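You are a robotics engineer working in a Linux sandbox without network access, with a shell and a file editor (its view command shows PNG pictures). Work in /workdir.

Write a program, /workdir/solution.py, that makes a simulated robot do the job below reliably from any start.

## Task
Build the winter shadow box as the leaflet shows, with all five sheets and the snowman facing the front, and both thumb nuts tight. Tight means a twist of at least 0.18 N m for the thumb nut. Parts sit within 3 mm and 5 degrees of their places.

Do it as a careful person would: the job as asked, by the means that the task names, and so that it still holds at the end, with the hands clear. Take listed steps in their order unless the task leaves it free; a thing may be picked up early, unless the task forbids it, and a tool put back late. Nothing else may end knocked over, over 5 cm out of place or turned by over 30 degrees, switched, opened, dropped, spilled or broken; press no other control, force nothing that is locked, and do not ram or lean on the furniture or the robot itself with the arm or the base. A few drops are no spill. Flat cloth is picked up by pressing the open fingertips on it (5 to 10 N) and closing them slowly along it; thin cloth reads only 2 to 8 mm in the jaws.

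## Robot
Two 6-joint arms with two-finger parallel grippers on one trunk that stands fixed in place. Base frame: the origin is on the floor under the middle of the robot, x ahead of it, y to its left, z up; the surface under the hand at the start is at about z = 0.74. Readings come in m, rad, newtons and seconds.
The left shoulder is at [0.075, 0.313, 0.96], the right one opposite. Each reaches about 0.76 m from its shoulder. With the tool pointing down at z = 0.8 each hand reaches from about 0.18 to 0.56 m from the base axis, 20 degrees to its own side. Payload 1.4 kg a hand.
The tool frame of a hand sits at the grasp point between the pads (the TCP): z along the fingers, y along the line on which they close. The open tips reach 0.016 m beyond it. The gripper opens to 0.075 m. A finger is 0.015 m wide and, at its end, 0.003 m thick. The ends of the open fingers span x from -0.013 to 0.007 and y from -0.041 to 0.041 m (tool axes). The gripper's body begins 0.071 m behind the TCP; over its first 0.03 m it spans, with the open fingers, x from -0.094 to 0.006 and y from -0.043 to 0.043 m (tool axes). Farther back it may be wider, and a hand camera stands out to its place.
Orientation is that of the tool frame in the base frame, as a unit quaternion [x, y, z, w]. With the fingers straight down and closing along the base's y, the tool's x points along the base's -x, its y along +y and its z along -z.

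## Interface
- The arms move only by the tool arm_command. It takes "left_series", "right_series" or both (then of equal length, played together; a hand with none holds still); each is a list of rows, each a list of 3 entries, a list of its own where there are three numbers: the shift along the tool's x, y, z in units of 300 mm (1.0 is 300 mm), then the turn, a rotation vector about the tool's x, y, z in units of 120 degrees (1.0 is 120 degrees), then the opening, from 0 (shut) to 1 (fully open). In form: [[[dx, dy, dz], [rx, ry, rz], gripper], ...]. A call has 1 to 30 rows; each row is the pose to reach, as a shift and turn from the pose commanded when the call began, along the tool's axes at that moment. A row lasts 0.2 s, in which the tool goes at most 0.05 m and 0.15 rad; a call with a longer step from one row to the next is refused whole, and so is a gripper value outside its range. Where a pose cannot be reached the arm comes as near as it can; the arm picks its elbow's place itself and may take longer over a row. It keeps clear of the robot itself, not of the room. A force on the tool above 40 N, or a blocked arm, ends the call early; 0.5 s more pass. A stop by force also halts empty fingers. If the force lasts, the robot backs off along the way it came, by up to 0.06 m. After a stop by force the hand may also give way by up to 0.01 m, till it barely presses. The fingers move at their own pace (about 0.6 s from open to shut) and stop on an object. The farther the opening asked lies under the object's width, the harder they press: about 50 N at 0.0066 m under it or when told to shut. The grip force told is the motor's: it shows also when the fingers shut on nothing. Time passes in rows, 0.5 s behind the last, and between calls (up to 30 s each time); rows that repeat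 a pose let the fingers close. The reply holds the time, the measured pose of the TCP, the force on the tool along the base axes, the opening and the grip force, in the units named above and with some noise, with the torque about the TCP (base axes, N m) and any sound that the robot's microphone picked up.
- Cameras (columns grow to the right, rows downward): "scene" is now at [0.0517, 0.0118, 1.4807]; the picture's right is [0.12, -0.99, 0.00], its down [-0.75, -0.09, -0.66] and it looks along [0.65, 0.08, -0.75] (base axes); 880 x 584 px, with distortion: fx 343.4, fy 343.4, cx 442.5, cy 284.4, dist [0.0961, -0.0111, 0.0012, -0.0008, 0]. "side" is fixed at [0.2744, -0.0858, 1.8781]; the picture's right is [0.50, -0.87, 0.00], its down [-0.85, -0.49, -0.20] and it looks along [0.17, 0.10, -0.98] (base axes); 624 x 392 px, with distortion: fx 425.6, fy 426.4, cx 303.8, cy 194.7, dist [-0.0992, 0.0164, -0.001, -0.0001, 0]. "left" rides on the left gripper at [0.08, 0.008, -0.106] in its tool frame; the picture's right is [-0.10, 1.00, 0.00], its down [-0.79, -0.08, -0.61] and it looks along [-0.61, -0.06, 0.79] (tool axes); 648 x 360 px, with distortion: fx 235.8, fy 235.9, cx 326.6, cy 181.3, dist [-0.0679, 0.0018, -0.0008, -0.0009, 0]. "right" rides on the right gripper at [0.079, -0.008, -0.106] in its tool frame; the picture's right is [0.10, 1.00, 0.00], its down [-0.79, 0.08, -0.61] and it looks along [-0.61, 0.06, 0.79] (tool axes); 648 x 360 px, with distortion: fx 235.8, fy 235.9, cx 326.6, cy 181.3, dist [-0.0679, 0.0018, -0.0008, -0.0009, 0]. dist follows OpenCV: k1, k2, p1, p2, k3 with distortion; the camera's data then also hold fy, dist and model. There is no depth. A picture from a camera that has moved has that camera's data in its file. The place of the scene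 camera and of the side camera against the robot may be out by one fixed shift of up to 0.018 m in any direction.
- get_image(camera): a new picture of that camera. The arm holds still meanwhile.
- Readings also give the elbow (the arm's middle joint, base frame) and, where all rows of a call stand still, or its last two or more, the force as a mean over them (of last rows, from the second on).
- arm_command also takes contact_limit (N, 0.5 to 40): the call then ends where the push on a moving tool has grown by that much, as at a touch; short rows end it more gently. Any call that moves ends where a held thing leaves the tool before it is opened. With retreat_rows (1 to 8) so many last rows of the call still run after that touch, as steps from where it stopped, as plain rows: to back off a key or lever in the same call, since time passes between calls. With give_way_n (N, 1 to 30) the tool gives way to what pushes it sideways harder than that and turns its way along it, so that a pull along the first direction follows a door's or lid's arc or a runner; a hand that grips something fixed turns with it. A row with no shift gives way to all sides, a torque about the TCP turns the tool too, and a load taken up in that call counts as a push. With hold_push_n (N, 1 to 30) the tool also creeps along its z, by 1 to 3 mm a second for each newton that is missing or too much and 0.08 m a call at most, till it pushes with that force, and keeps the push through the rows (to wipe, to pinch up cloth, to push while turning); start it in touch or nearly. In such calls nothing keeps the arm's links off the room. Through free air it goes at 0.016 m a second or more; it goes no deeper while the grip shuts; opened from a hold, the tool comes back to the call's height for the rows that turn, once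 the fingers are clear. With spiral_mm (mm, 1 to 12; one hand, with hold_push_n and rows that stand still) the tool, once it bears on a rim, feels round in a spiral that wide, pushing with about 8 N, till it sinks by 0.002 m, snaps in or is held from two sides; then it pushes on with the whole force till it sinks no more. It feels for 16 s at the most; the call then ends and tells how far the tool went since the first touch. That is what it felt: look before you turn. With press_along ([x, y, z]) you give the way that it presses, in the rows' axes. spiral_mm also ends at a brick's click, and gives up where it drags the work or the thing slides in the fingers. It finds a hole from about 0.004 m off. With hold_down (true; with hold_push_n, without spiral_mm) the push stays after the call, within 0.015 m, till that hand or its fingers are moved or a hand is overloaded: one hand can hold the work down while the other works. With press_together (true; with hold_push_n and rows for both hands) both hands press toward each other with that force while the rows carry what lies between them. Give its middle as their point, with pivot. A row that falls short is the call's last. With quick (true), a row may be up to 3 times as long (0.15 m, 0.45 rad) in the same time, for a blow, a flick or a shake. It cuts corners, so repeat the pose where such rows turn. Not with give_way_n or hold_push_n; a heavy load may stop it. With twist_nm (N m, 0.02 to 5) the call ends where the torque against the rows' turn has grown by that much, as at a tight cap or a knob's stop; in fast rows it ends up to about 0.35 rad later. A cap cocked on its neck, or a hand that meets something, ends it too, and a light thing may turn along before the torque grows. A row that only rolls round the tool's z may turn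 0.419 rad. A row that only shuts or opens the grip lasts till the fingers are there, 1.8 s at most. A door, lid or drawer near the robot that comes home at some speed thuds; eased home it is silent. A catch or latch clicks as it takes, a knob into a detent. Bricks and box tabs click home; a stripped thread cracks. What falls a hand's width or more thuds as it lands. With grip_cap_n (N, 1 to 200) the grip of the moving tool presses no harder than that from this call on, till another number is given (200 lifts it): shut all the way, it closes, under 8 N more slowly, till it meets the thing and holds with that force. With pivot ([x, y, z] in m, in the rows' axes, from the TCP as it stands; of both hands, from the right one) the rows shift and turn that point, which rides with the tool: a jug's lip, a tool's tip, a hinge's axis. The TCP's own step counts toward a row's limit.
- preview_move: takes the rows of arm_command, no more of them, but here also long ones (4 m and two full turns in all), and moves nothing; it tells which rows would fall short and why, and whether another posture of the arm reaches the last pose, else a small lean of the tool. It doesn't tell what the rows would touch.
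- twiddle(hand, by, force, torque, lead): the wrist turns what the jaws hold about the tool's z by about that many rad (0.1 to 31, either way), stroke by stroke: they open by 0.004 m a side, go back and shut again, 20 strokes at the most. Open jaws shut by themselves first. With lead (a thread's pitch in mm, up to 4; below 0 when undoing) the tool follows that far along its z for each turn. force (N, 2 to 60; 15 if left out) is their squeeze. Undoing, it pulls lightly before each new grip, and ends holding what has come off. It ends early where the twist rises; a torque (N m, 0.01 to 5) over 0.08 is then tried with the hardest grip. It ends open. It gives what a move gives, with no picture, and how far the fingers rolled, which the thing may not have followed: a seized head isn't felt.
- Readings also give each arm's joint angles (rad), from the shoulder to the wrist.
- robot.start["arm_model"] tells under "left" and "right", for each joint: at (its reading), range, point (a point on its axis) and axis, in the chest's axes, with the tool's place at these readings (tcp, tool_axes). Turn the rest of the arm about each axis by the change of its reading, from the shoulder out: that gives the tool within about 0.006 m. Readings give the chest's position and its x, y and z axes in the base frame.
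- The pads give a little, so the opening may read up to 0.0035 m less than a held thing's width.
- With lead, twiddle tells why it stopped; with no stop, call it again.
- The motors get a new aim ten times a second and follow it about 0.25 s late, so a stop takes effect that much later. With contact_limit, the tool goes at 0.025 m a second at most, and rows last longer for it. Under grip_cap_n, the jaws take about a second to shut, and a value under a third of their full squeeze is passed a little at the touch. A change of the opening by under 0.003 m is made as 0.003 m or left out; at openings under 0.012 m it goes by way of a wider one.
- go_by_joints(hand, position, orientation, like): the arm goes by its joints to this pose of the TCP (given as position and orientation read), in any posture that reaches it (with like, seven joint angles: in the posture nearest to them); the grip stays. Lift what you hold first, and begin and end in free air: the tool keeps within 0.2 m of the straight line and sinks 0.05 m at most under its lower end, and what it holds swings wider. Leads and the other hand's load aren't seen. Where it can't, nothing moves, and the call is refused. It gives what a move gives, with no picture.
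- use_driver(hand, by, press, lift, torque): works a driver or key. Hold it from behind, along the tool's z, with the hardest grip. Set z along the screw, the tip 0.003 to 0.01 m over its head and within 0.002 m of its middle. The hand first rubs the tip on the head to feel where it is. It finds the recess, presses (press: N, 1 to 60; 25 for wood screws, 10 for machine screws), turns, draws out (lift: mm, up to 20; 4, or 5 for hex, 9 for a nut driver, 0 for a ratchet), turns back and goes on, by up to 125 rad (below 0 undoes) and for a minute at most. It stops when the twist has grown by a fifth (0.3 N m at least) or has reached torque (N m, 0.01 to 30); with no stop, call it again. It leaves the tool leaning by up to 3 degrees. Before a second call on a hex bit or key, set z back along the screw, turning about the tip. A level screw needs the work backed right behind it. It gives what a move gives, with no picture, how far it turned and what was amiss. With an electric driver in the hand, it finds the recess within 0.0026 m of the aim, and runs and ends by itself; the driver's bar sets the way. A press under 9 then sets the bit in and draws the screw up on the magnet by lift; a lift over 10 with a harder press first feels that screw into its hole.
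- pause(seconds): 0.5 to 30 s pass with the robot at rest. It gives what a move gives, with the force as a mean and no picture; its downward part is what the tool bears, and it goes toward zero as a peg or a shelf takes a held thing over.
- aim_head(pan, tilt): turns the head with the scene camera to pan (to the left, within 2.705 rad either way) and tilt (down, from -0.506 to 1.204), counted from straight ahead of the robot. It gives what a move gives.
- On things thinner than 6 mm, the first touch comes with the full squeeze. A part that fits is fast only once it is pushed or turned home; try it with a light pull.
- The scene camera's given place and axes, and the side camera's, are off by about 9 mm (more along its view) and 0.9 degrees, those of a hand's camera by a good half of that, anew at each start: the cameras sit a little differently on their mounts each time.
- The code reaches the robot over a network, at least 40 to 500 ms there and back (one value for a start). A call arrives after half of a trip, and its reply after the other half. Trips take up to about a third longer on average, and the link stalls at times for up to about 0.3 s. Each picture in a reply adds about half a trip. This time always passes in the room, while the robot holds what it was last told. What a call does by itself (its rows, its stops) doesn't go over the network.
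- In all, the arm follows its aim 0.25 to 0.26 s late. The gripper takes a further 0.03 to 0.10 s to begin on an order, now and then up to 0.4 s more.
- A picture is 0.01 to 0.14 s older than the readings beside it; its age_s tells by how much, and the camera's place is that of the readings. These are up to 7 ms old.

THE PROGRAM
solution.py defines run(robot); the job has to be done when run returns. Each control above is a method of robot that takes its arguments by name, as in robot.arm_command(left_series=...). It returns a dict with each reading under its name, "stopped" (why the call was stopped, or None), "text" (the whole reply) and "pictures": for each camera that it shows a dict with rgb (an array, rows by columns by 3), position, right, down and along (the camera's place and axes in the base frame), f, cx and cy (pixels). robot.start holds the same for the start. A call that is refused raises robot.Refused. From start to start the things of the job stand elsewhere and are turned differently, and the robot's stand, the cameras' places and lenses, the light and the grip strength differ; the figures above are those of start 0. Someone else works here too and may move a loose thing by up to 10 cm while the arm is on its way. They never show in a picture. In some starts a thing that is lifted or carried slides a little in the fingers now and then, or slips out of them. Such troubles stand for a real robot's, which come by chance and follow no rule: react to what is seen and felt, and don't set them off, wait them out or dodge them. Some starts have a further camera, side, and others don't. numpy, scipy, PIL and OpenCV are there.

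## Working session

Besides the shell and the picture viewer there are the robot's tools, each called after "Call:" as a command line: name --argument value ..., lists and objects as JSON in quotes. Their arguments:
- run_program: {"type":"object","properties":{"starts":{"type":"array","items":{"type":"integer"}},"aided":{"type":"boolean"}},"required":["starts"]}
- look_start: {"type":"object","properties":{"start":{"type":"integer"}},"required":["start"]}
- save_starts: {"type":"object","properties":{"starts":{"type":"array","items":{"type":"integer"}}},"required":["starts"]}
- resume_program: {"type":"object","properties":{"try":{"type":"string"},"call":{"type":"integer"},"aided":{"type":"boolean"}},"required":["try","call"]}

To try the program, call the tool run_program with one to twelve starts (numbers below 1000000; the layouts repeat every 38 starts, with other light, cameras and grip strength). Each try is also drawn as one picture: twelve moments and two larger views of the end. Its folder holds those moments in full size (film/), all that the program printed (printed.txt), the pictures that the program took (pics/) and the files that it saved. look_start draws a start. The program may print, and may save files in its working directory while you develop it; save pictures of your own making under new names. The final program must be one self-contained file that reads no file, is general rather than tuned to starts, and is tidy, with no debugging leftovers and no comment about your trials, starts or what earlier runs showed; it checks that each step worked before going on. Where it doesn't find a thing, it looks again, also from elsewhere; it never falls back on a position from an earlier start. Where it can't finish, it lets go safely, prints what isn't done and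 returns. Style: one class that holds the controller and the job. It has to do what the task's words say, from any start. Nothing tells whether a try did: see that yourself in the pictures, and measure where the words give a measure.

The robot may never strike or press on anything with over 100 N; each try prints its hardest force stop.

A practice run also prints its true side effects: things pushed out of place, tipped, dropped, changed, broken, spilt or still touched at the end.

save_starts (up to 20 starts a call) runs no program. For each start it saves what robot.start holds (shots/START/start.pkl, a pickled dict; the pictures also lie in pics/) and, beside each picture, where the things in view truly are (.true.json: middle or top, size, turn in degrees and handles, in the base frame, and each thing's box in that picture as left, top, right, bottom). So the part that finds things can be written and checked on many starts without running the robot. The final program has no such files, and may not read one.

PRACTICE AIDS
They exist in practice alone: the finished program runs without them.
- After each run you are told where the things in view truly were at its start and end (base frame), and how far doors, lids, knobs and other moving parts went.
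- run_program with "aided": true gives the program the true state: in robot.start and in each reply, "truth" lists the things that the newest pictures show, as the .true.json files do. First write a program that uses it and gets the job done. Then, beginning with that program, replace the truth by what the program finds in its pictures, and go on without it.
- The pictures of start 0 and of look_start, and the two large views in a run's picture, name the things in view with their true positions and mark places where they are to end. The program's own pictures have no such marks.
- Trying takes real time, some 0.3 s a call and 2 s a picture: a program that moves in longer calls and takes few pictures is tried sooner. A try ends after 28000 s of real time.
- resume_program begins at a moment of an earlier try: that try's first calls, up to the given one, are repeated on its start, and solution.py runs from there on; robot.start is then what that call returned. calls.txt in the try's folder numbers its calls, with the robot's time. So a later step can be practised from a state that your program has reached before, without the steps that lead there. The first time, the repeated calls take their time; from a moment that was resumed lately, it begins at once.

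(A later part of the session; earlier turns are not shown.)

```bash
cd /workdir && cat src/h_plan.py src/i_handle.py
```

```text
    # ------------------------------------------------------------ planning

    def where(self, name):
        thing = self.things[name]
        return (self.box if thing.hand is None else self.tool(thing.hand)) @ thing.pose

    def put(self, name, T, hand=None):
        """Notes where a thing is: against the box, or against the hand that holds it."""
        self.things[name] = SimpleNamespace(pose=inv(self.box if hand is None else self.tool(hand)) @ T, hand=hand)

    def held(self, hand):
        return next((name for name, thing in self.things.items() if thing.hand == hand), None)

    def solids(self, *skipped, fixed=(*FRAME_SOLIDS, *BOARD_SOLIDS)):
        """The box, the board and all known things."""
        solids = moved_solids(self.box, fixed)
        for name in self.things.keys() - set(skipped):
            solids += moved_solids(self.where(name), PARTS[name].solids)
        return solids

    def obstacles(self, *skipped):
        """The solids, the studs and rings, the table, the robot's chest, and the zone in which the leaflet stands."""
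        fittings = [solid((x - r, y - r, 0), (x + r, y + r, top), self.box, 1) for places, r, top in
                    ((STUDS, 0.003, STUD_TOP), (RINGS.values(), 0.016, RING_TOP)) for x, y in places]
        return self.solids(*skipped) + fittings + BODY + [
            solid((-1, -1, 0), (2, 1, self.table), scale=1),
            solid((min(self.back, 1), -1, 0), (2, 1, self.table + 0.3), scale=1)]

    def surroundings(self, hand):
        """All that a hand must keep clear of, with the other arm as it stands."""
        other = OTHER[hand]
        joints = skeleton(other, self.joints(other))[1]
        arm = [solid((-45,) * 3, (45,) * 3, pose(p)) for p in np.linspace(joints[2], joints[3], 4)]
        return self.obstacles(self.held(hand)) + arm + [solid((-100, -50, -220), (110, 50, 20), self.tool(other))]

    def clearance(self, hand, q, opening, solids, load=None):
        """The gap that the arm leaves at true joint angles q; load holds points that ride with the tool."""
        T, joints, _ = skeleton(hand, q)
        points, room = hand_points(hand, round(opening / MM))
        if load is not None:
            points, room = np.vstack([points, load]), np.r_[room, np.zeros(len(load))]
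        links = np.vstack([np.linspace(joints[2], joints[3], 5), joints[4]])
        points, room = apply(self.mount(hand), np.vstack([apply(T, points), links])), np.r_[room, [0.045] * 6]
        solids = near(points[:-3] if joints[3, 2] > 0.95 else points, solids, 0.03)
        return min(0.03, distance(points, room, solids)) if solids else 0.03

    def load(self, hand):
        name = self.held(hand)
        return name and solid_points(moved_solids(self.things[name].pose, PARTS[name].solids))

    def room_at(self, hand, poses, opening, solids):
        """The least of the clearances at some tool poses; far below zero if one is out of reach."""
        if min(self.reserve(hand, T) for T in poses) < 0:
            return -1.0
        return min(self.clearance(hand, self.solve(hand, T), opening, solids) for T in poses)

    def within_reach(self, hand, T):
        """T, with the fingers leaning ahead as far as the wrist needs to get there."""
        pinch = apply(T, PINCH)
        across = unit(np.cross(pinch - SHOULDER * [1, SIDE[hand], 1], [0, 0, 1]))
        poses = [pose(pinch, rotv(lean * DEG * across) @ T[:3, :3]) @ pose(-PINCH) for lean in range(0, 26, 2)]
        return next((T for T in poses if self.reserve(hand, T) > 0.03), poses[-1])

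    def leg(self, hand, a, b, straight, shares):
        """Joint angles at some shares of the way from a to b, going by the joints or on a straight line."""
        if not straight:
            return [a + (b - a) * share for share in shares]
        A, B = forward(hand, a), forward(hand, b)
        shift, spin = B[:3, 3] - A[:3, 3], logm(A[:3, :3].T @ B[:3, :3])
        return [inverse(hand, pose(A[:3, 3] + share * shift, A[:3, :3] @ rotv(share * spin))) for share in shares]

    def route(self, hand, goal, margin):
        """The legs of a way to a tool pose that keeps a margin wherever its ends allow it."""
        solids, load, opening = self.surroundings(hand), self.load(hand), self.opening(hand)
        first, last = self.joints(hand), self.solve(hand, goal)
        ends = [(q, self.clearance(hand, q, opening, solids, load)) for q in (first, last)]

        def free(a, b, straight=False):
            for q in self.leg(hand, a, b, straight, np.linspace(0, 1, 2 + int(length(a, b) / 0.012))):
                needed = min(gap - 0.002 + (0.0 if straight else 0.15 * length(q, end)) for end, gap in ends)
                if self.clearance(hand, q, opening, solids, load) < min(margin, needed):
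                    return False
            return True

        def exits(q):
            T = self.tool(hand, q)
            poses = [shifted(T, dz=up) @ pose((0, 0, -back)) for up, back in
                     ((0.04, 0), (0, 0.05), (0.04, 0.04), (0.08, 0), (0.06, 0.1), (0.14, 0), (0.13, 0.08))]
            ways = [self.solve(hand, T) for T in poses if self.reserve(hand, T) > 0]
            return [q] + [way for way in ways if free(q, way, True)]

        if free(first, last):
            return [(first, last, False)]
        outs, ins = exits(first), exits(last)
        for a, b in sorted(itertools.product(outs, ins), key=lambda pair: length(first, *pair, last)):
            if free(a, b):
                return [(first, a, True), (a, b, False), (b, last, True)]
        vias = [(first + last) / 2 + self.random.normal([0, -0.35, -0.1, 0, 0, 0], 0.3) for _ in range(40)]
        for via in sorted(vias, key=lambda via: length(first, via, last)) + [self.solve(hand, self.home(hand))]:
            if slack(via) > 0.1 and self.clearance(hand, via, opening, solids, load) > margin:
                a, b = (next((q for q in side[::-1][:4] if free(q, via)), None) for side in (outs, ins))
                if a is not None and b is not None:
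                    return [(first, a, True), (a, via, False), (via, b, False), (b, last, True)]
        return None

    def travel(self, hand, goal):
        """Moves a hand through free air to a pose."""
        for _ in range(3):
            legs = self.route(hand, goal, 0.018) or self.route(hand, goal, 0.007)
            if not legs:
                break
            pace, path = 0.03 if self.held(hand) else 0.05, [legs[0][0]]
            for a, b, straight in (leg for leg in legs if length(*leg[:2]) > 0):
                count = 2 + int(max(length(a, b) * (1.6 if straight else 1.0), np.abs(b - a).max() / 2) / pace)
                path += self.leg(hand, a, b, straight, eased(count))
            if self.drive({hand: path[1:] + path[-1:]}):
                return
            aside = self.solve(hand, shifted(self.tool(hand), 0.01, 0.02 * SIDE[hand], 0.02))
            if self.clearance(hand, aside, self.opening(hand), self.surroundings(hand), self.load(hand)) > 0.007:
                self.drive({hand: [aside] * 2})
        raise Blocked(f"the {hand} hand finds no free way to {goal[:3, 3].round(3)}")

    def home(self, hand):
        return pose((0.24, 0.42 * SIDE[hand], self.table + 0.27), aim(0.4 * SIDE[hand]))

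    def park(self, hand):
        if np.linalg.norm(self.tool(hand)[:3, 3] - self.home(hand)[:3, 3]) > 0.03:
            self.travel(hand, self.home(hand))

    def viewpoint(self, hand, point, yaw, elevation, reach, below=12 * DEG):
        """A tool pose from which the camera sees a point from that direction, below the middle of its picture."""
        R = aim(yaw, 90 * DEG - elevation - 37.7 * DEG + below)
        sight = rz(yaw) @ [math.cos(elevation), 0, -math.sin(elevation)]
        return pose(point - reach * sight - R @ self.eye(hand)[:3, 3], R)

    def look_at(self, hand, point, yaw=0.0, elevation=55 * DEG, reach=0.19, skipped=()):
        """Brings a hand's camera as near to the wished viewpoint as is free, and looks through the open fingers."""
        solids, screens = self.surroundings(hand), self.solids(*skipped)
        choices = itertools.product(np.arange(-6, 7) * 20 * DEG, np.array([0, -12, 12, -24, 24]) * DEG, (0, 0.04, 0.09, 0.15))
        for turn, rise, back in sorted(choices, key=lambda c: abs(c[0]) + 1.5 * abs(c[1]) + 6 * c[2]):
            T = self.viewpoint(hand, point, yaw + turn, elevation + rise, reach + back)
            if self.room_at(hand, [T], JAW, solids) > 0.02:
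                sight = np.linspace(point, (T @ self.eye(hand))[:3, 3], 30)[2:]
                if distance(sight, 0.0, screens) > 0.004:
                    self.travel(hand, T)
                    if self.arms[hand].jaw < JAW:
                        self.grip(hand, JAW)
                    return self.snap(hand)
        raise Blocked(f"the {hand} hand cannot look at {point.round(3)}")

    # ------------------------------------------------------------ picking and placing

    def grasps(self, name, at):
        """Ways to grip a thing that is at a given pose: a cost, the tool's pose, and the width between the pads.

        A way costs the more, the more it is like one that has been tried on the thing before.
        """
        part, circle_yaws, along, up = PARTS[name], np.arange(-12, 12) * 15 * DEG, 0.0, 0.0
        if part.sheet:
            ways = [(heading(at) + s * 90 * DEG, part.width, 0.0) for s in (1, -1)]
            pitches, along = {25: 0.0, 35: 0.1, 15: 0.2, 45: 0.5}, 0.01
        elif part is ROOF:
            ways = [(heading(at) + k * 90 * DEG, 18 * MM if k % 2 else 34.4 * MM, 0.3 * (k % 2)) for k in range(4)]
            pitches = {15: 0.0, 25: 0.05, 0: 0.1, 35: 0.3}
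        elif part is NUT:
            ways = [(yaw, part.width, 0.0) for yaw in circle_yaws]
            pitches = {0: 0.0, 15: 0.1, 28: 0.2, -15: 0.3, -28: 0.3, 40: 0.5, 47: 1.2}
        elif lies(at):
            ways = [(heading(at, 2) + (turn + skew) * DEG, part.width + abs(skew) * 0.3 * MM, abs(skew) / 10)
                    for turn in (0, 180) for skew in (0, -20, 20)]
            pitches, up = dict.fromkeys((44, 39, 24, 12, 0, -15, -30), 0.0), 0.0015
        else:
            ways = [(yaw, part.width, 1.0 if part is SNOWMAN and abs(math.sin(yaw - heading(at))) > 0.85 else 0.0)
                    for yaw in circle_yaws]
            pitches = {25: 0.0, 35: 0.05, 12: 0.05, 45: 0.3, 0: 0.2}
        waist = apply(at, (0, along, part.waist)) + [0, 0, up]
        grasps = [(cost + extra, pose(waist + [0, 0, 0.003 * (part is NUT and pitch != 0)], aim(yaw, pitch * DEG))
                   @ pose(-PINCH), width) for yaw, width, cost in ways for pitch, extra in pitches.items()]
        tried = [T for other, T in self.tried if other == name and np.linalg.norm(T[:3, 3] - waist) < 0.03]
        return [(cost + sum(max(0.0, 0.6 - np.linalg.norm(logm(T[:3, :3].T @ old[:3, :3]))) for old in tried), T, width)
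                for cost, T, width in grasps]

    @staticmethod
    def backed(T, gap):
        """The tool pose drawn back from T, both upward and along the fingers."""
        return pose(gap * unit(np.array([0, 0, 1.0]) - T[:3, 2])) @ T

    def rate(self, hand, poses, width, solids):
        """The cost of using a hand at these poses with a thing between its pads, and the opening to use there."""
        reserve = min(self.reserve(hand, T) for T in poses)
        for gap in (0.018, 0.011) if reserve > 0 else ():
            room = self.room_at(hand, poses, width + gap, solids)
            if room > 0.0015:
                q = self.solve(hand, poses[0])
                stretch = max(0.0, 0.9 - q[2]) + 0.1 * abs(q[5]) + 0.3 * max(0.0, abs(q[4] - math.pi / 2) - 0.7)
                return stretch + 3 * max(0.0, 0.15 - reserve) + 100 * max(0.0, 0.006 - room) + 30 * (0.018 - gap), width + gap
        return math.inf, None

    def plan(self, name, at, goals, rise=0.03, first_fit=False):
        """The cheapest way to carry a thing from a pose to one of some goals with one grip.

        A goal is a cost, a pose, and whether the thing may be turned about the upright there.
        """
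        best, part = SimpleNamespace(cost=math.inf), PARTS[name]
        obstacles = self.obstacles(name)
        for (cost, T, width), hand in itertools.product(sorted(self.grasps(name, at), key=lambda g: g[0]), SIDE):
            if cost >= best.cost or self.reserve(hand, T) < 0:
                continue
            pick_cost, opening = None, None
            for goal_cost, goal, end in sorted(self.endings(hand, part, inv(at) @ T, goals), key=lambda e: e[0])[:12]:
                if pick_cost is None:
                    poses = [T, self.backed(T, 0.025), self.backed(T, 0.05), shifted(T, dz=0.03)]
                    pick_cost, opening = self.rate(hand, poses, width, obstacles)
                if cost + pick_cost + goal_cost >= best.cost:
                    break
                end_cost, release = self.rate(hand, [end, self.backed(end, 0.04), shifted(end, dz=rise)],
                                              width - 0.004, obstacles)
                if cost + pick_cost + goal_cost + end_cost < best.cost:
                    best = SimpleNamespace(cost=cost + pick_cost + goal_cost + end_cost, hand=hand, grasp=inv(at) @ T,
                                           width=width, opening=opening, goal=inv(self.box) @ goal, release=release, rise=rise, final=False)
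                    if first_fit:
                        return best
        return best if best.cost < math.inf else None

    def endings(self, hand, part, grasp, goals):
        """The poses of thing and tool, within a hand's reach, in which a grasp can end at the goals."""
        for cost, goal, any_turn in goals:
            R = goal[:3, :3] @ grasp[:3, :3]
            if abs(R[2, 1]) > 0.12:
                continue
            pitch = math.atan2(-R[2, 0], -R[2, 2])
            lean = 0.0 if lies(goal) else max(0.0, -38 * DEG - pitch)
            least, most = (-5, 30) if part is NUT and goal[2, 3] > self.table + WALL_TOP else (-62, 50)
            if not least * DEG < pitch < most * DEG:
                continue
            stance = pose((0, 0, 12.6 * MM * math.sin(lean)), rotv(-lean * R[:, 1]) @ goal[:3, :3])
            for turn in np.arange(18) * 20 * DEG if any_turn else (0.0,):
                T = pose(goal[:3, 3], rz(turn)) @ stance
                if self.reserve(hand, T @ grasp) > 0:
                    askew = abs(wrap(heading(T) - math.pi)) if part is SNOWMAN and self.face_known else 0.0
                    yield cost + 3 * lean + 0.1 * abs(self.solve(hand, T @ grasp)[5]) + 0.5 * askew, T, T @ grasp

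    def take(self, name, plan):
        """Grips a thing as planned, looking at it on the way, and lifts it."""
        hand, part = plan.hand, PARTS[name]
        self.park(OTHER[hand])
        self.grip(hand, plan.opening)
        expected = self.where(name)
        self.tried.append((name, expected @ plan.grasp))
        self.travel(hand, self.backed(expected @ plan.grasp, 0.05))
        for gap in (0.022, 0.0):
            view = self.snap(hand)
            if not self.refit(name, view):
                raise Moved(name)
            change = untwist(inv(expected) @ self.where(name))
            if np.linalg.norm(change[:3]) > 0.009 or np.linalg.norm(change[3:]) > 0.2:
                self.tried.pop()
                raise Moved()
            goal = self.level(self.where(name) @ plan.grasp, expected @ plan.grasp)
            miss = self.approach(hand, self.backed(goal, gap), 0.0023 + gap / 4)
        print("DBG at grasp", untwist(inv(goal) @ self.tool(hand))*1000)
        width = self.grip(hand, 0.0, 50) if miss < 0.0045 else 0.0
        print("DBG gripped", width, untwist(inv(goal) @ self.tool(hand))*1000)
        if not plan.width - 0.0037 < width < plan.width + 0.003 and not (name in FIGURES and 0.02 < width < 0.033):
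            self.grip(hand, plan.opening)
            self.straight(hand, self.backed(goal, 0.05))
            raise Moved(name)
        grip = inv(self.tool(hand)) @ self.where(name)
        waist = apply(grip, (0, 0, part.waist))
        if part.sheet:
            square = rotv(np.cross(grip[:3, 0], [0, np.sign(grip[1, 0]), 0]))
            grip = pose(waist, square) @ pose(-waist) @ grip
        grip[1, 3] -= waist[1]
        plan.origin, self.arms[hand].plan = self.things[name].pose, plan
        self.put(name, self.tool(hand) @ grip, hand)
        if not part.own:
            self.refit_held(name, self.snap(hand), resting=True)
        self.straight(hand, shifted(self.tool(hand), dz=0.03), 0.006)

    def approach(self, hand, goal, tolerance):
        """Moves the fingers forward to a pose, coming again while they end beside it. Tells how far off they end."""
        aimed = goal
        for k in range(4):
            if k:
                self.straight(hand, self.backed(aimed, 0.02), 0.008)
            self.straight(hand, aimed, 0.006)
            miss = apply(goal, PINCH) - apply(self.tool(hand), PINCH)
            print("DBG approach", miss*1000)
            if np.linalg.norm(miss * [1, 1, 0.6]) < tolerance:
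                break
            aimed = pose(0.4 * miss.clip(-0.005, 0.005)) @ aimed
        return np.linalg.norm(miss)

    @staticmethod
    def level(T, planned):
        """T with the planned tilt: turned from the plan about the upright alone."""
        turn = heading(T, 1) - heading(planned, 1)
        return pose(apply(T, PINCH), rz(turn) @ planned[:3, :3]) @ pose(-PINCH)

    def fetch(self, name, make_plan):
        """Takes a thing in hand by a plan that is made anew whenever the thing turns out to be elsewhere."""
        for _ in range(6):
            plan = make_plan()
            if plan is None:
                raise Trouble(f"no hand can carry the {name} from where it is")
            print("DBG plan", name, round(plan.cost,2), plan.hand, round(plan.opening,3), plan.goal[:3,3]*1000, dbg_angles(self.where(name) @ plan.grasp), dbg_angles(plan.goal @ plan.grasp))
            try:
                self.take(name, plan)
                return plan
            except Moved as moved:
                if moved.args:
                    self.find(name)
                if moved.args and name not in SLOTS:
                    self.examine(name)
        raise Trouble(f"the {name} cannot be gripped")

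    def tool_over(self, name, plan, height):
        """The tool pose that holds a thing at some height over its goal."""
        part, grip, goal = PARTS[name], self.things[name].pose, self.box @ plan.goal
        if not part.own and not (name == "snowman" and plan.final):
            goal = closest_twin(part, goal, goal @ plan.grasp @ grip)
        return shifted(goal, dz=height) @ inv(grip)

    def hover(self, name, plan, height, exact=True):
        """Carries a held thing to a small height over its goal, and looks how it sits in the hand."""
        hand = plan.hand
        self.travel(hand, self.tool_over(name, plan, plan.rise))
        view = self.look_from_hand(hand)
        from_head = [self.overview()] if name in SLOTS else []
        self.refit_held(name, view, *(other for other in from_head if other.anchored))
        self.straight(hand, self.tool_over(name, plan, height), 0.005)
        if exact:
            self.settle(hand, self.tool_over(name, plan, height), self.things[name].pose[:3, 3])
        print("DBG hover", untwist(inv(self.box @ plan.goal) @ self.where(name))*1000)

    def lower(self, name, plan, height, force, step=0.004):
        """Lowers a held thing to some height over its goal. Tells how far above that it has stopped."""
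        self.straight(plan.hand, self.tool_over(name, plan, height), step, force=[0, 0, -force])
        print("DBG lowered", untwist(inv(self.box @ plan.goal) @ self.where(name))*1000)
        return self.height(name, plan) - height

    def height(self, name, plan):
        return self.where(name)[2, 3] - (self.box @ plan.goal)[2, 3]

    def rest_and_measure(self, name, plan, spots):
        """Rests a held thing on the freest of some spots, where a picture shows exactly how it sits in the hand."""
        hand, obstacles = plan.hand, self.obstacles(name)
        trials = [SimpleNamespace(**{**vars(plan), "goal": spot}) for spot in spots]
        trial = max(trials, key=lambda trial: self.room_at(
            hand, [self.tool_over(name, trial, height) for height in (0, plan.rise)], self.opening(hand), obstacles))
        self.hover(name, trial, 0.008, exact=False)
        self.lower(name, trial, -0.003, 1.0)
        view = self.look_from_hand(hand)
        T = self.grounded(PARTS[name], view.error @ self.where(name), apply(view.error, view.pose[:3, 3]))
        self.put(name, inv(view.error) @ T, hand)
        self.refit_held(name, view, resting=True)
        print("DBG rested", (view.error @ self.where(name))[2, 3] * 1000 - 871, (view.error @ self.where(name) - self.where(name))[:3, 3] * 1000)
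        self.straight(hand, self.within_reach(hand, self.tool_over(name, trial, plan.rise)), 0.006)

    def look_from_hand(self, hand):
        """A view whose pose is reckoned from the joints; its error is the move to where the box shows it to be."""
        view = self.snap(hand)
        anchored, seen = self.sight_box(view), view.pose
        view.pose = self.tool(hand) @ self.eye(hand)
        view.error = seen @ inv(view.pose) if anchored else np.eye(4)
        return view

    def seen_at(self, name, plan, height):
        """Looks whether a held thing is down to some height over its goal and has not been tipped in the fingers."""
        view = self.look_from_hand(plan.hand)
        self.refit_held(name, view)
        T = inv(self.box @ pose(plan.goal[:3, 3])) @ view.error @ self.where(name)
        print("DBG seen height", T[:3, 3] * 1000, round(math.acos(min(1, T[2, 2])) / DEG))
        return T[2, 2] > math.cos(9 * DEG) and T[2, 3] < height

    def insert(self, name, plan, above, below, tolerance, looks_right=lambda: True):
        """Lowers a held thing between two heights over its seat; while it stops too high, tries again a little aside."""
        goal, count = plan.goal, 20 if name in NUTS else 8
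        for radius, angle in [(0, 0)] * 2 + [(0.9 * math.sqrt(k), 2.4 * k) for k in range(1, count)]:
            plan.goal = shifted(goal, radius * MM * math.cos(angle), radius * MM * math.sin(angle))
            self.hover(name, plan, above)
            if self.lower(name, plan, below, 2.5) < tolerance and looks_right():
                plan.goal = goal
                return
            self.straight(plan.hand, shifted(self.tool(plan.hand), dz=above - min(below, self.height(name, plan))), 0.005)
        raise Trouble(f"the {name} does not go into its place")

    def let_go(self, hand, opening, back=0.045):
        name, here = self.held(hand), self.tool(hand)
        self.straight(hand, here)
        if name:
            self.put(name, self.where(name))
        self.grip(hand, opening)
        self.straight(hand, self.backed(here, back), 0.008)

    def free_spots(self, name):
        """Places on the board with room round them, each with a cost."""
        solids = self.solids(name, fixed=FRAME_SOLIDS[1:])
        places = [(x, y) for x in range(-96, 30, 15) for y in (131, *range(-340, -130, 15))] + [(-98, 0)]
        spots = []
        for x, y in places:
            T = self.box @ pose((x * MM, y * MM, BOARD_TOP))
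            gap = distance(apply(T, [(0, 0, 0.005), (0, 0, 0.02)]), 0.0, solids)
            if gap > 0.036 and (name in NUTS or y):
                spots.append((20 * max(0.0, 0.07 - gap) + np.linalg.norm(T[:2, 3] - self.where(name)[:2, 3]), T))
        spaced = []
        for cost, T in sorted(spots, key=lambda spot: spot[0]):
            if all(np.linalg.norm(T - other) > 0.03 for _, other in spaced):
                spaced.append((cost, T))
        return spaced

    def plan_aside(self, name, good=lambda T: True):
        """A plan that stands a thing on a free spot that is good; failing that, one that lays it down handier."""
        at, part, spots = self.where(name), PARTS[name], self.free_spots(name)
        plans = (self.plan(name, at, [(cost, T, True)]) for cost, T in spots if good(T))
        best = min(itertools.islice(filter(None, plans), 3), key=lambda plan: plan.cost, default=None)
        if best or not lies(at):
            return best
        for (_, spot), turn in itertools.product(spots, (150, 180, 120, 210, 240)):
            R = rz(turn * DEG - heading(at, 2)) @ at[:3, :3]
            T = pose(spot[:3, 3] + np.r_[-R[:2, 2] * part.height / 2, part.lying[1]], R)
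            if distance(solid_points(moved_solids(T, part.solids)), 0.0, self.solids(name, fixed=FRAME_SOLIDS)) > 0.015:
                plan = self.plan(name, at, [(0.0, T, False)])
                if plan and self.plan(name, T, [(0.0, spot, True)], first_fit=True):
                    return plan
        return None

    def set_aside(self, name, plan):
        """Puts a held thing down at its plan's goal, and looks how it has come to rest."""
        self.hover(name, plan, 0.008, exact=False)
        self.lower(name, plan, 0.0, 1.0)
        self.let_go(plan.hand, plan.release)
        if not lies(plan.goal):
            self.put(name, self.box @ pose((*plan.goal[:2, 3], BOARD_TOP), rz(heading(plan.goal))))
        self.examine(name)

    def bring(self, name, seats, rise):
        """Takes a thing in a grip that serves for one of its seats, first putting it aside as often as that needs.

        The seats are poses against the box.
        """
        def to_seat(at, first_fit=False):
            goals = [(0.0, self.box @ seat, name != "snowman" and not PARTS[name].own) for seat in seats]
            return self.plan(name, at, goals, rise=rise, first_fit=first_fit)

        def make_plan():
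            plan = None if lies(self.where(name)) else to_seat(self.where(name))
            if plan:
                plan.final = True
            return plan or self.plan_aside(name, lambda T: to_seat(T @ pose(R=rz(math.pi)), True))

        for _ in range(5):
            plan = self.fetch(name, make_plan)
            if plan.final:
                return plan
            self.set_aside(name, plan)
        raise Trouble(f"the {name} cannot be brought into a grip that serves")
```

```bash
cd /workdir && cat src/j_job.py src/z_run.py; cat mk.py
```

```text
    # ------------------------------------------------------------ the job

    def prepare(self):
        """Finds the box and all parts, and calibrates both arms against the box."""
        for hand in SIDE:
            self.park(hand)
        for pan in (0.0, -0.3, 0.3):
            self.note(self.robot.aim_head(pan=pan, tilt=1.0))
            view = self.snap("scene")
            if self.find_box(view) and self.sight_box(view) and self.find_sheets(view):
                break
        else:
            raise Trouble("the box and its sheets are nowhere to be seen")
        self.back = self.box[0, 3] + BOARD_HIGH[0]
        for name in ("roof", *FIGURES, *NUTS):
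            self.find_in(view, name)
        for hand, s in SIDE.items():
            self.grip(hand, JAW)
            calibrated = self.calibrate_eye(hand)
            seen = 0
            for yaw, elevation, reach in ((20, 50, 0.33), (60, 60, 0.3), (-10, 35, 0.3), (35, 70, 0.28), (80, 45, 0.3),
                                          (70, 30, 0.46), (10, 55, 0.27), (45, 40, 0.27)):
                view = self.look_at(hand, apply(self.box, (-0.01, 0, 0.05)), -s * yaw * DEG, elevation * DEG, reach)
                seen += self.sight_box(view, search=True)
                calibrated = calibrated or self.calibrate_eye(hand)
                if seen == 6:
                    break
            if seen < 3 or not calibrated:
                raise Trouble(f"the {hand} hand's camera cannot be calibrated")
            self.park(hand)
        self.back = self.box[0, 3] + BOARD_HIGH[0] + 0.01
        self.home_of_box = self.box
        self.lost = [name for name in PARTS if name not in self.things]
        return True

    def move_both(self, goals, force=None):
        """Moves both hands at once, in straight lines and about as far each; force holds what each is to exert."""
        count = max(len(between(self.tool(hand), goals[hand], 0.008, 0.04)) for hand in SIDE)
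        shares = np.arange(1, count + 2).clip(max=count) / count
        paths = {hand: self.leg(hand, self.joints(hand), self.solve(hand, goals[hand]), True, shares) for hand in SIDE}
        return self.drive(paths, force and {hand: [force[hand]] * len(shares) for hand in SIDE})

    def haul(self, starts, ways, press):
        """Slides the board with both hands, which go level ways from their starts, pressing down a little.

        The aims keep one step ahead of the slower hand, and each hand's force grows as long as it lags.
        """
        step, share = 0.012 / max(map(np.linalg.norm, ways.values())), 0.0
        force = {hand: 3.5 * unit(way) - [0, 0, press] for hand, way in ways.items()}
        for k in range(int(2 / step) + 16):
            made = {hand: apply(self.tool(hand), PINCH) - apply(starts[hand], PINCH) for hand in SIDE}
            least = min(made[hand] @ way / (way @ way) for hand, way in ways.items())
            if least > 1 - 0.6 * step:
                break
            print("DBG haul", k, round(least, 2), [((share * ways[h] - made[h])*1000).round(1).tolist() for h in SIDE], [f.round(1).tolist() for f in force.values()]) if k % 2 == 0 else 0
            for hand, way in ways.items():
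                force[hand] = np.clip(force[hand] + (share * way - made[hand]) * [80, 60, 0], -14, 14)
            shares = np.linspace(share, np.clip(least + 1.3 * step, share, min(1.0, share + step)), 3)[1:]
            paths = {hand: [self.solve(hand, pose(s * way) @ starts[hand]) for s in shares] for hand, way in ways.items()}
            if not self.drive(paths, {hand: [force[hand]] * 2 for hand in SIDE}):
                break
            share = shares[-1]
        self.move_both({hand: self.tool(hand) for hand in SIDE}, {hand: [0, 0.7 * s, 0] for hand, s in SIDE.items()})

    def find_board_again(self, expected):
        """After the board has been slid to about a known pose, lifts the hands away and has them look where it is."""
        self.state[48:] = *expected[:2, 3], heading(expected)
        self.loosen_box(0.005, 0.02)
        for hand in SIDE:
            self.straight(hand, self.within_reach(hand, shifted(self.tool(hand), dz=0.09)))
            self.park(hand)
        for _ in range(2):
            seen = 0
            for hand, s in SIDE.items():
                for yaw in (20, 60):
                    view = self.look_at(hand, apply(self.box, (0, 0, 0.06)), -s * yaw * DEG, 60 * DEG, 0.27, PARTS)
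                    seen += self.sight_box(view, search=True)
                self.park(hand)
            if seen > 1:
                return
            self.find_box(self.snap("scene"))
        raise Trouble("the box is not found again")

    def draw_board_near(self):
        """Pulls the board, by the frame's walls, to where the hands reach all of the box from above."""
        shift = WORK_X - self.box[0, 3]
        for hand in SIDE:
            self.park(hand)
        for hand in SIDE:
            self.grip(hand, 0.046)
            self.travel(hand, self.off_wall(hand, self.wall_grips()[hand]))
            self.sight_box(self.snap(hand))
        self.move_both(self.wall_grips())
        held = [0.018 < self.grip(hand, 0.0, 40) < 0.026 for hand in SIDE]
        print("DBG walls", [(round(self.opening(h), 4), untwist(inv(self.wall_grips()[h]) @ self.tool(h)) * 1000) for h in SIDE])
        before = {hand: self.at_wall(hand, apply(self.tool(hand), PINCH)) for hand in SIDE}
        if all(held):
            self.haul(before, dict.fromkeys(SIDE, np.array([shift - 0.004, 0, 0])), 2.0)
        slid = np.mean([apply(self.tool(hand), PINCH) - apply(before[hand], PINCH) for hand in SIDE], 0)
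        for hand in SIDE:
            self.grip(hand, 0.05)
        self.move_both({hand: self.off_wall(hand, self.tool(hand)) for hand in SIDE})
        self.find_board_again(shifted(self.box, *slid[:2]))
        self.find("roof", *FIGURES, *NUTS)

    def at_wall(self, hand, point, lean=4 * DEG):
        """The tool pose that points along a wall, with the wrist leaning away from the other arm."""
        R = self.box[:3, :3] @ rx(-SIDE[hand] * 0.55 * lean) @ rz(-SIDE[hand] * lean) @ aim(0, 42 * DEG)
        return pose(point, R) @ pose(-PINCH)

    def off_wall(self, hand, T):
        """A tool pose just clear of a wall that is gripped at T."""
        return self.at_wall(hand, apply(T, PINCH) + [-0.035, 0.004 * SIDE[hand], 0.015], 9 * DEG)

    def wall_grips(self):
        return {hand: self.at_wall(hand, apply(self.box, (WALL_FRONT + 0.014, s * WALL_MIDDLE, 0.05)))
                for hand, s in SIDE.items()}

    def hinders_pull(self, name):
        """Whether a loose thing would be swept along, might topple off the board, or is in the hands' way."""
        T, part = self.where(name), PARTS[name]
        solids, x, y = moved_solids(T, part.solids), *apply(inv(self.box), T[:3, 3])[:2]
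        if lies(T) or x < BOARD_LOW[0] + 0.011 or y < BOARD_LOW[1] + 0.011:
            movers = moved_solids(self.box, BOARD_SOLIDS[:1]) + moved_solids(self.where("roof"), ROOF.solids)
            points = solid_points(solids)
            if any(distance(points + [way, 0, 0], 0.0, movers) < 0.015
                   for way in np.linspace(0, self.box[0, 3] - WORK_X, 12)):
                return True
        return any(self.clearance(hand, self.solve(hand, T), 0.05, solids) < 0.008
                   for hand, grip in self.wall_grips().items() for T in (grip, self.off_wall(hand, grip)))

    def bring_box_near(self):
        """Clears the board's way and pulls it near. Tells whether the box then stands where the work is done."""
        for _ in range(8):
            if self.box[0, 3] < WORK_X + 0.015:
                return True
            name = next((name for name in FIGURES + NUTS if self.hinders_pull(name)), None)
            if name:
                self.examine(name)
                self.set_aside(name, self.fetch(name, lambda: self.plan_aside(name)))
            else:
                self.mark("cleared")  # DBG
                self.draw_board_near()
        return False

    @staticmethod
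    def edge_pushes(box):
        """The tool poses in which the shut fingertips stand on the table and bear on the board's front edge."""
        return {hand: box @ pose((BOARD_LOW[0] - 0.003, s * 0.18, 0.001), ry(-5 * DEG) @ aim(-s * 90 * DEG))
                @ pose((0, 0, -0.016)) for hand, s in SIDE.items()}

    def push_board_back(self):
        """Pushes the board, by its front edge, to where it was found."""
        for _ in range(3):
            starts, goals = self.edge_pushes(shifted(self.box, dx=-0.008)), self.edge_pushes(self.home_of_box)
            ways = {hand: goals[hand][:3, 3] - starts[hand][:3, 3] for hand in SIDE}
            if max(way[0] for way in ways.values()) < 0.02:
                return
            for hand in SIDE:
                self.park(hand)
                self.grip(hand, 0.0, 20)
            for hand, T in starts.items():
                self.travel(hand, shifted(T, dx=-0.004, dz=0.03))
                self.straight(hand, T, 0.006, force=[0, 0, -1.0])
                print("DBG touch", (self.tool(hand) - T)[:3, 3]*1000)
                starts[hand] = shifted(T, dz=self.tool(hand)[2, 3] - T[2, 3] + 0.0025)
            self.haul(starts, ways, 0.3)
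            left, right = (apply(self.tool(hand), (0, 0, 0.016)) for hand in SIDE)
            edge = pose((*(left + right)[:2] / 2, self.table), rz(math.atan2(right[0] - left[0], left[1] - right[1])))
            self.move_both({hand: shifted(self.tool(hand), dx=-0.012, dz=0.012) for hand in SIDE})
            self.find_board_again(edge @ pose((0.003 - BOARD_LOW[0], 0, 0)))
            print("DBG pushed", untwist(inv(self.home_of_box) @ self.box)*1000)

    def sits(self, name):
        """Whether a part's noted pose is that of its seat."""
        T, seat = self.things[name].pose, SEATS[name][0]
        print("DBG sits", name, (T[:3, 3] - seat[:3, 3])*1000, self.dbg_error(name))
        return np.linalg.norm(T[:3, 3] - seat[:3, 3]) < 0.0045 and not lies(T)

    def figure_sits(self, name, tolerance=3 * DEG):
        """Whether a figure stands in its ring, the snowman facing the front; None if it cannot be made out."""
        verdict, turns = None, []
        for yaw in (0, 20, -20):
            view = self.close_view(name, yaw * DEG, 40 * DEG)
            if not self.refit(name, view):
                continue
            if self.sits(name) and name != "snowman":
                return True
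            if self.sits(name) and self.read_face(view, 45 * DEG):
                turns.append(wrap(heading(self.things[name].pose) - math.pi))
                if abs(np.mean(turns)) < tolerance:
                    return True
            verdict = False
        self.face_known = self.face_known and (name != "snowman" or bool(turns))
        return verdict

    def fit_figure(self, name):
        self.examine(name)
        if self.sits(name) and self.figure_sits(name):
            return True
        plan = self.bring(name, SEATS[name], 0.03)
        self.insert(name, plan, 0.011, 0.001, 0.003, lambda: self.seen_at(name, plan, 0.0023))
        self.lower(name, plan, 0.0, 2.0)
        self.let_go(plan.hand, plan.release)
        return self.figure_sits(name)

    def fit_sheet(self, name):
        if self.sits(name):
            return True
        plan = self.bring(name, SEATS[name], 0.118)
        self.straight(plan.hand, self.within_reach(plan.hand, shifted(self.tool(plan.hand), dz=0.1)))
        self.insert(name, plan, 0.107, 0.085, 0.002,
                    lambda: all(self.lower(name, plan, height, 3.0, 0.008) < 0.007 for height in (0.06, 0.03)))
        if all(self.lower(name, plan, 0.0, force, 0.008) > 0.004 for force in (3.0, 7.0, 12.0)):
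            raise Trouble(f"the {name} sheet sticks in its slot")
        self.let_go(plan.hand, 0.012)
        self.put(name, self.box @ SEATS[name][0])
        view = self.snap(plan.hand)
        self.sight_box(view)
        if not self.refit(name, view):
            self.find(name)
        if self.sits(name):
            self.put(name, self.box @ SEATS[name][0])
        return self.sits(name)

    def roof_sits(self):
        """Measures how the roof lies on the frame, which the sightings of the box rely on from then on."""
        self.roof_known = False
        self.roof_known = any(self.inspect("roof", yaw * DEG, 45 * DEG, 0.26) and self.sits("roof") for yaw in (0, 25))
        return self.roof_known

    def fit_roof(self, name):
        if self.sits(name) and self.roof_sits():
            return True
        plan = self.bring(name, SEATS[name], 0.04)
        self.insert(name, plan, 0.023, 0.008, 0.004)
        if all(self.lower(name, plan, 0.0, force) > 0.003 for force in (3.0, 7.0, 12.0)):
            raise Trouble("the roof sticks on the studs")
        self.let_go(plan.hand, plan.release)
        return self.roof_sits()

    def on_stud(self, name):
        return np.linalg.norm(self.things[name].pose[:3, 3] - SEATS[name][0][:3, 3]) < 0.011

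    def height_on_stud(self, name):
        """Looks from the side how far over the roof a nut sits on its stud; it is endless if the nut is not there."""
        for yaw in (None, 0.0):
            view, seat = self.close_view(name, yaw, 30 * DEG), self.box @ SEATS[name][0]
            fit = max((fit_pose([view], NUT.outline, shifted(seat, dz=up), [0.0007, 0.0007, 0.004, 0.02, 0.02, 1e-4],
                                self.solids(name), reaches=(5, 4, 3, 2, 2)) for up in (0, PERCH)),
                      key=lambda fit: fit.match)
            offset = fit.pose[:3, 3] - seat[:3, 3]
            print("DBG on stud", round(fit.match, 2), fit.count, offset*1000, self.dbg_error(name, fit.pose))
            if fit.match > 0.65 and np.linalg.norm(offset[:2]) < 0.004:
                return offset[2]
        return math.inf

    def fit_nut(self, name):
        """Sets a nut over its stud, where it sinks as far as the thread, and screws it down."""
        if not self.on_stud(name):
            self.examine(name)
        if not self.on_stud(name):
            plan = self.bring(name, SEATS[name], 0.028)
            inward = -np.sign(plan.goal[1, 3])
            self.rest_and_measure(name, plan, [shifted(plan.goal, x * MM, inward * y * MM)
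                                               for x, y in ((-18, 22), (18, 22), (0, 28), (-28, 4), (28, 4))])
            self.insert(name, plan, 0.0155, PERCH - 0.001, 0.0036, lambda: self.seen_at(name, plan, PERCH + 0.0023))
            self.let_go(plan.hand, plan.release)
        self.put(name, self.box @ shifted(SEATS[name][0], dz=PERCH))
        if self.height_on_stud(name) == math.inf:
            self.find(name)
            return False
        self.screw_down(name)
        self.roof_sits()
        return self.height_on_stud(name) < PERCH / 2

    def over_stud(self, name, height, yaw):
        """The upright tool pose that grips a nut which is at some height on its stud."""
        return pose(apply(self.box @ SEATS[name][0], (0, 0, height + 0.0105)), aim(yaw)) @ pose(-PINCH)

    def stroke_range(self, name, hand):
        """The yaws from which and to which a hand can turn a nut clockwise in one go."""
        reached = [min(self.reserve(hand, self.over_stud(name, height, yaw)) for height in (0, 0.008)) > 0.02
                   for yaw in STROKE_YAWS]
        runs = [[yaw for yaw, _ in run] for good, run in itertools.groupby(zip(STROKE_YAWS, reached), lambda pair: pair[1])
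                if good]
        run = max(runs, key=len, default=[0.0])
        spare = max(0.0, run[-1] - run[0] - 3.7) / 2
        return run[-1] - spare, run[0] + spare

    def roll(self, hand, name, height, start, end, push=0.0, **options):
        """Turns a hand about a stud. Tells whether it came to the end."""
        yaws = np.linspace(start, end, 1 + math.ceil(abs(end - start) / 0.135))
        path = [self.solve(hand, self.over_stud(name, height, yaw)) for yaw in (*yaws[1:], end)]
        return self.drive({hand: path}, {hand: [np.array([0, 0, -push])] * len(path)}, **options)

    def yaw(self, hand, near_to):
        return near_to + wrap(heading(self.tool(hand), 1) - math.pi / 2 - near_to)

    def screw_down(self, name):
        """Turns a nut down its thread, stroke by stroke, and tightens it."""
        hand = max(SIDE, key=lambda hand: np.subtract(*self.stroke_range(name, hand))
                   + SIDE[hand] * (self.box @ SEATS[name][0])[1, 3])
        (start, end), height = self.stroke_range(name, hand), PERCH
        print("DBG strokes", hand, round(start/DEG), round(end/DEG))
        if start - end < 1.0:
            raise Trouble(f"no hand can turn the {name}")
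        self.park(OTHER[hand])
        self.grip(hand, 0.044)
        self.travel(hand, self.within_reach(hand, self.over_stud(name, height + 0.025, start)))
        self.sight_box(self.snap(hand))
        self.straight(hand, self.over_stud(name, height, start), 0.006)
        tight = False
        for _ in range(math.ceil(60 / (start - end))):
            if not 0.02 < self.grip(hand, 0.0) < 0.028:
                break
            free = self.roll(hand, name, height, start, end, 1.5, twist_nm=0.25)
            print("DBG stroke", free, self.reading[hand + "_ft_torque"], self.reading[hand + "_ft_force"], round(self.opening(hand),4), untwist(inv(self.over_stud(name, height, end)) @ self.tool(hand))[:3]*1000)
            if not free or self.reading[hand + "_ft_torque"][2] > 0.2:
                tight = self.tighten(hand, name, height, end)
            yaw = self.yaw(hand, (start + end) / 2)
            height = max(0.0, height - THREAD_PITCH * (start - yaw) / (2 * math.pi))
            self.straight(hand, self.tool(hand))
            self.grip(hand, 0.04)
            if tight:
                break
            self.roll(hand, name, height, yaw, start)
        self.grip(hand, 0.044)
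        self.put(name, self.box @ shifted(SEATS[name][0], dz=0.0 if tight else PERCH))
        self.straight(hand, self.within_reach(hand, shifted(self.tool(hand), dz=0.03)), 0.006)
        if not tight:
            raise Trouble(f"the {name} does not come tight")

    def tighten(self, hand, name, height, end):
        """Turns a gripped nut on in small steps, as far as the stroke's end. Tells whether it is tight.

        The torque that is read includes the wrist's friction; the pads slip at about 0.55 N m.
        """
        yaw, torques = self.yaw(hand, end + 1.8), [0.0]
        while len(torques) < 16 and yaw > end - 0.03 and min(torques[-2:]) < 0.4:
            yaw -= 3 * DEG
            self.roll(hand, name, height, yaw + 3 * DEG, yaw, 1.5)
            torques.append(self.reading[hand + "_ft_torque"][2])
        print("DBG torques", torques)
        return sorted(torques + [0.0])[-2] > (0.33 if len(torques) == 16 else 0.399)

    def insist(self, step, *arguments):
        """Repeats a step until it tells that it has worked; each time the hands are emptied and lost things found first."""
        for _ in range(6):
            try:
                self.empty_hands()
                self.find()
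                if step(*arguments):
                    return
            except Trouble as trouble:
                print(f"Starting over: {trouble}")
                traceback.print_exc(file=__import__("sys").stdout)  # DBG
        self.lost = []
        raise Trouble(" ".join(["giving up the step:", *step.__name__.split("_"), *arguments]))

    def complete(self, name):
        self.insist(self.fit_figure if name in FIGURES else self.fit_sheet if name in SLOTS
                    else self.fit_nut if name in NUTS else self.fit_roof, name)
        self.done.append(name)

    def empty_hands(self):
        """Returns what the hands hold to where it was taken from, and opens fingers that are shut on anything else."""
        for hand, arm in self.arms.items():
            name, plan = self.held(hand), arm.plan
            if name:
                plan.goal, plan.rise, plan.final = plan.origin, 0.03, False
                self.hover(name, plan, 0.018, exact=name in SLOTS)
                self.lower(name, plan, 0.0, 1.5)
                self.let_go(hand, plan.opening)
                self.lost.append(name)
            elif arm.jaw == 0:
                self.grip(hand, self.opening(hand) + 0.016)

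    def attempt(self, step, *arguments):
        """Runs a step. Tells whether it came to its end, and says why if not."""
        try:
            step(*arguments)
            return True
        except Exception as trouble:
            print(f"{step.__name__.replace('_', ' ')} failed: {trouble}")
            traceback.print_exc(file=__import__("sys").stdout)  # DBG
            return False

    def build(self):
        self.insist(self.prepare)
        self.mark("prepared")  # DBG
        self.insist(self.bring_box_near)
        self.mark("pulled")  # DBG
        for name in SEATS:
            self.complete(name)
            self.mark(name)  # DBG

    def check_figures(self):
        for name in FIGURES:
            if name in self.done and self.figure_sits(name, 4.5 * DEG) is False:
                self.done.remove(name)
                self.complete(name)

    def work(self):
        self.attempt(self.build)
        self.attempt(self.empty_hands)
        if self.home_of_box is not None:
            self.attempt(self.push_board_back)
            self.attempt(self.check_figures)
        for hand in SIDE:
            self.attempt(self.park, hand)
        missing = [name for name in SEATS if name not in self.done]
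        print("Not done: " + ", ".join(missing) if missing else "The shadow box is built and both nuts are tight.")


def run(robot):
    ShadowBoxBuilder(robot).work()
import sys,glob,re,base64,zlib
src=''.join(open(f).read() for f in sorted(glob.glob('/workdir/src/[a-y]_*.py')))
if sys.argv[1]=='final':
    src=''.join(l for l in src.splitlines(True) if 'DBG' not in l)+open('/workdir/src/z_run.py').read()
else:
    st,call=None,0
    if len(sys.argv)>2:
        call=int(sys.argv[3]); st=base64.b64encode(zlib.compress(open(f'/workdir/runs/{sys.argv[2]}/state_{call}.pkl','rb').read())).decode()
    src+=open('/workdir/dev.py').read()+f'STATE={st!r}\nCALL={call}\n'+open(sys.argv[1]).read()
compile(src,'solution.py','exec'); open('/workdir/solution.py','w').write(src)
```

```bash
cd /workdir && cat ed.py && cat b2.py && cat > /tmp/p1.py <<'EOF'
from ed import sub
sub('src/a_head.py','''    """How far the joint nearest to the end of its range is from that end; a stretched elbow counts by the reach left."""
''','''    """The least room that a joint has left in its range; a stretched elbow counts by the reach left."""
''')
sub('src/b_model.py','''SHEET_COLOURS = {"night sky": "blue", "village": "purple", "fir wood": "green", "snowdrift": "white", "front arch": "red"}
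''','''SHEET_COLOURS = dict(zip(SLOTS, ("blue", "purple", "green", "white", "red")))
''')
sub('src/b_model.py','''             "not wood": np.vstack([patch([-126, -140], range(-350, 351, 50), 0), patch([-80, -40, 0], [-372, 372], 0)]),
''','''             "not wood": np.vstack([patch([-126, -140], range(-350, 351, 50), 0),
                                    patch([-80, -40, 0], [-372, 372], 0)]),
''')
sub('src/e_control.py','''                sent=self.read_tool(hand), sure=True, q=q, play=np.zeros(6), strain=np.zeros(6), lag=LAG.copy(), plan=None,
                jaw=self.opening(hand), eye=inv(forward(hand, q)) @ make_view(robot.start["pictures"][hand]).pose)
''','''                sent=self.read_tool(hand), sure=True, q=q, play=np.zeros(6), strain=np.zeros(6), lag=LAG.copy(),
                plan=None, jaw=self.opening(hand),
                eye=inv(forward(hand, q)) @ make_view(robot.start["pictures"][hand]).pose)
''')
sub('src/e_control.py','''            way = np.where(slope[2] > 0.03, -1, np.where(slope[2] < -0.03, 1, np.sign(change))) * (np.abs(change) > 1e-3)
''','''            way = np.where(np.abs(slope[2]) > 0.03, -np.sign(slope[2]), np.sign(change)) * (np.abs(change) > 1e-3)
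''')
sub('src/g_find.py','''        """Finds these things and all lost ones: from the head, then with the hands out of the way, then with the hands."""
''','''        """Finds these things and all lost ones: from the head, then with the hands parked, then with their cameras."""
''')
sub('src/g_find.py','''        drop = min(self.table + lift + np.array([0, BOARD_TOP, FLOOR_TOP, WALL_TOP, ROOF_TOP, THREAD_TOP]) - T[2, 3], key=abs)
''','''        heights = np.array([0, BOARD_TOP, FLOOR_TOP, WALL_TOP, ROOF_TOP, THREAD_TOP])
        drop = min(self.table + lift + heights - T[2, 3], key=abs)
''')
sub('src/g_find.py','''        best = max(fits, key=lambda fit: fit.match * (0.3 + bar_colours(view, maps, name, fit.pose).min())
                   * math.sqrt(fit.count))
''','''        best = max(fits, key=lambda fit: fit.match * min(fit.count, 25)
                   * (0.5 + min(0.3, bar_colours(view, maps, name, fit.pose).min())))
''')
sub('src/g_find.py','''        return best.match > 0.6 and bar_colours(view, maps, name, best.pose).min() > 0.12
''','''        return best.match > 0.45 and bar_colours(view, maps, name, best.pose).min() > 0.12
''')
sub('src/h_plan.py','''        choices = itertools.product(np.arange(-6, 7) * 20 * DEG, np.array([0, -12, 12, -24, 24]) * DEG, (0, 0.04, 0.09, 0.15))
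''','''        choices = itertools.product(np.arange(-6, 7) * 20 * DEG, np.array([0, -12, 12, -24, 24]) * DEG,
                                    (0, 0.04, 0.09, 0.15))
''')
sub('src/i_handle.py','''                return stretch + 3 * max(0.0, 0.15 - reserve) + 100 * max(0.0, 0.006 - room) + 30 * (0.018 - gap), width + gap
''','''                cramp = 3 * max(0.0, 0.15 - reserve) + 100 * max(0.0, 0.006 - room) + 30 * (0.018 - gap)
                return stretch + cramp, width + gap
''')
sub('src/i_handle.py','''                    best = SimpleNamespace(cost=cost + pick_cost + goal_cost + end_cost, hand=hand, grasp=inv(at) @ T,
                                           width=width, opening=opening, goal=inv(self.box) @ goal, release=release, rise=rise, final=False)
''','''                    best = SimpleNamespace(
                        cost=cost + pick_cost + goal_cost + end_cost, hand=hand, grasp=inv(at) @ T, width=width,
                        opening=opening, goal=inv(self.box) @ goal, release=release, rise=rise, final=False)
''')
sub('src/i_handle.py','''        """Lowers a held thing between two heights over its seat; while it stops too high, tries again a little aside."""
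''','''        """Lowers a held thing between two heights over its seat, again and a little aside while it stops too high."""
''')
sub('src/i_handle.py','''            self.straight(plan.hand, shifted(self.tool(plan.hand), dz=above - min(below, self.height(name, plan))), 0.005)
''','''            lift = above - min(below, self.height(name, plan))
            self.straight(plan.hand, shifted(self.tool(plan.hand), dz=lift), 0.005)
''')
sub('src/j_job.py','''        for k in range(int(2 / step) + 16):
''','''        for _ in range(int(2 / step) + 16):
''')
sub('src/j_job.py','''            print("DBG haul", k, round(least, 2), [((share * ways[h] - made[h])*1000).round(1).tolist() for h in SIDE], [f.round(1).tolist() for f in force.values()]) if k % 2 == 0 else 0
''','''            print("DBG haul", _, round(least, 2), [((share * ways[h] - made[h])*1000).round(1).tolist() for h in SIDE], [f.round(1).tolist() for f in force.values()]) if _ % 2 == 0 else 0
''')
sub('src/j_job.py','''            paths = {hand: [self.solve(hand, pose(s * way) @ starts[hand]) for s in shares] for hand, way in ways.items()}
''','''            paths = {hand: [self.solve(hand, pose(s * ways[hand]) @ starts[hand]) for s in shares] for hand in SIDE}
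''')
sub('src/j_job.py','''        runs = [[yaw for yaw, _ in run] for good, run in itertools.groupby(zip(STROKE_YAWS, reached), lambda pair: pair[1])
                if good]
        run = max(runs, key=len, default=[0.0])
''','''        groups = itertools.groupby(zip(STROKE_YAWS, reached), lambda pair: pair[1])
        run = max(([yaw for yaw, _ in group] for good, group in groups if good), key=len, default=[0.0])
''')
sub('src/j_job.py','''        """Repeats a step until it tells that it has worked; each time the hands are emptied and lost things found first."""
''','''        """Repeats a step until it tells that it has worked, each time with empty hands and lost things found again."""
''')
EOF
PYTHONPATH=. python3 /tmp/p1.py && python3 mk.py final && awk 'length>120{print FILENAME": "FNR}' solution.py; grep -n -i "dbg\|trial\|start [0-9]\|traceback" solution.py
cat > /tmp/unused.py <<'EOF'
import ast,collections,re
src=open('/workdir/solution.py').read(); t=ast.parse(src)
words=collections.Counter(re.findall(r'[A-Za-z_]\w*',src))
for n in ast.walk(t):
    if isinstance(n,(ast.FunctionDef,ast.ClassDef)) and words[n.name]<2: print('unused def',n.name)
for n in t.body:
    if isinstance(n,ast.Assign):
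        for x in ast.walk(n):
            if isinstance(x,ast.Name) and isinstance(x.ctx,ast.Store) and words[x.id]<2: print('unused const',x.id)
for f in ast.walk(t):
    if isinstance(f,ast.FunctionDef):
        st={x.id for x in ast.walk(f) if isinstance(x,ast.Name) and isinstance(x.ctx,ast.Store)}|{a.arg for a in f.args.args}
        ld={x.id for x in ast.walk(f) if isinstance(x,ast.Name) and isinstance(x.ctx,ast.Load)}
        for v in st-ld-{'_','self'}: print('unused var',f.name,v)
attrs=collections.Counter(x.attr for x in ast.walk(t) if isinstance(x,ast.Attribute) and isinstance(x.ctx,ast.Load))
for x in ast.walk(t):
    if isinstance(x,ast.Attribute) and isinstance(x.ctx,ast.Store) and not attrs[x.attr]: print('unread attr',x.attr)
import builtins
glob={x.id for n in t.body for x in ast.walk(n) if isinstance(x,ast.Name) and isinstance(x.ctx,ast.Store)}|{n.name for n in ast.walk(t) if isinstance(n,(ast.FunctionDef,ast.ClassDef))}|{a.arg for a in ast.walk(t) if isinstance(a,ast.arg)}|{a.asname or a.name for n in ast.walk(t) if isinstance(n,(ast.Import,ast.ImportFrom)) for a in n.names}|set(dir(builtins))|{h.name for h in ast.walk(t) if isinstance(h,ast.ExceptHandler)}
for x in ast.walk(t):
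    if isinstance(x,ast.Name) and x.id not in glob: print('undefined',x.id,x.lineno)
meth={n.name for n in ast.walk(t) if isinstance(n,ast.FunctionDef)}|{x.attr for x in ast.walk(t) if isinstance(x,ast.Attribute) and isinstance(x.ctx,ast.Store)}
for x in ast.walk(t):
    if isinstance(x,ast.Attribute) and isinstance(x.value,ast.Name) and x.value.id=='self' and x.attr not in meth: print('undefined attr',x.attr,x.lineno)
EOF
python3 /tmp/unused.py
```

```text
def sub(f,a,b):
    f='/workdir/src/'+f if '/' not in f else f
    s=open(f).read(); assert s.count(a)==1,(f,s.count(a),a); open(f,'w').write(s.replace(a,b))
def body(b):
    for name in SLOTS:
        try: b.find_sheet(name); print('RES',name,b.sits(name))
        except Trouble as t: print('RES',t)
1708:        trials = [SimpleNamespace(**{**vars(plan), "goal": spot}) for spot in spots]
1709:        trial = max(trials, key=lambda trial: self.room_at(
1710:            hand, [self.tool_over(name, trial, height) for height in (0, plan.rise)], self.opening(hand), obstacles))
1711:        self.hover(name, trial, 0.008, exact=False)
1712:        self.lower(name, trial, -0.003, 1.0)
1717:        self.straight(hand, self.within_reach(hand, self.tool_over(name, trial, plan.rise)), 0.006)
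unused def __init__
```

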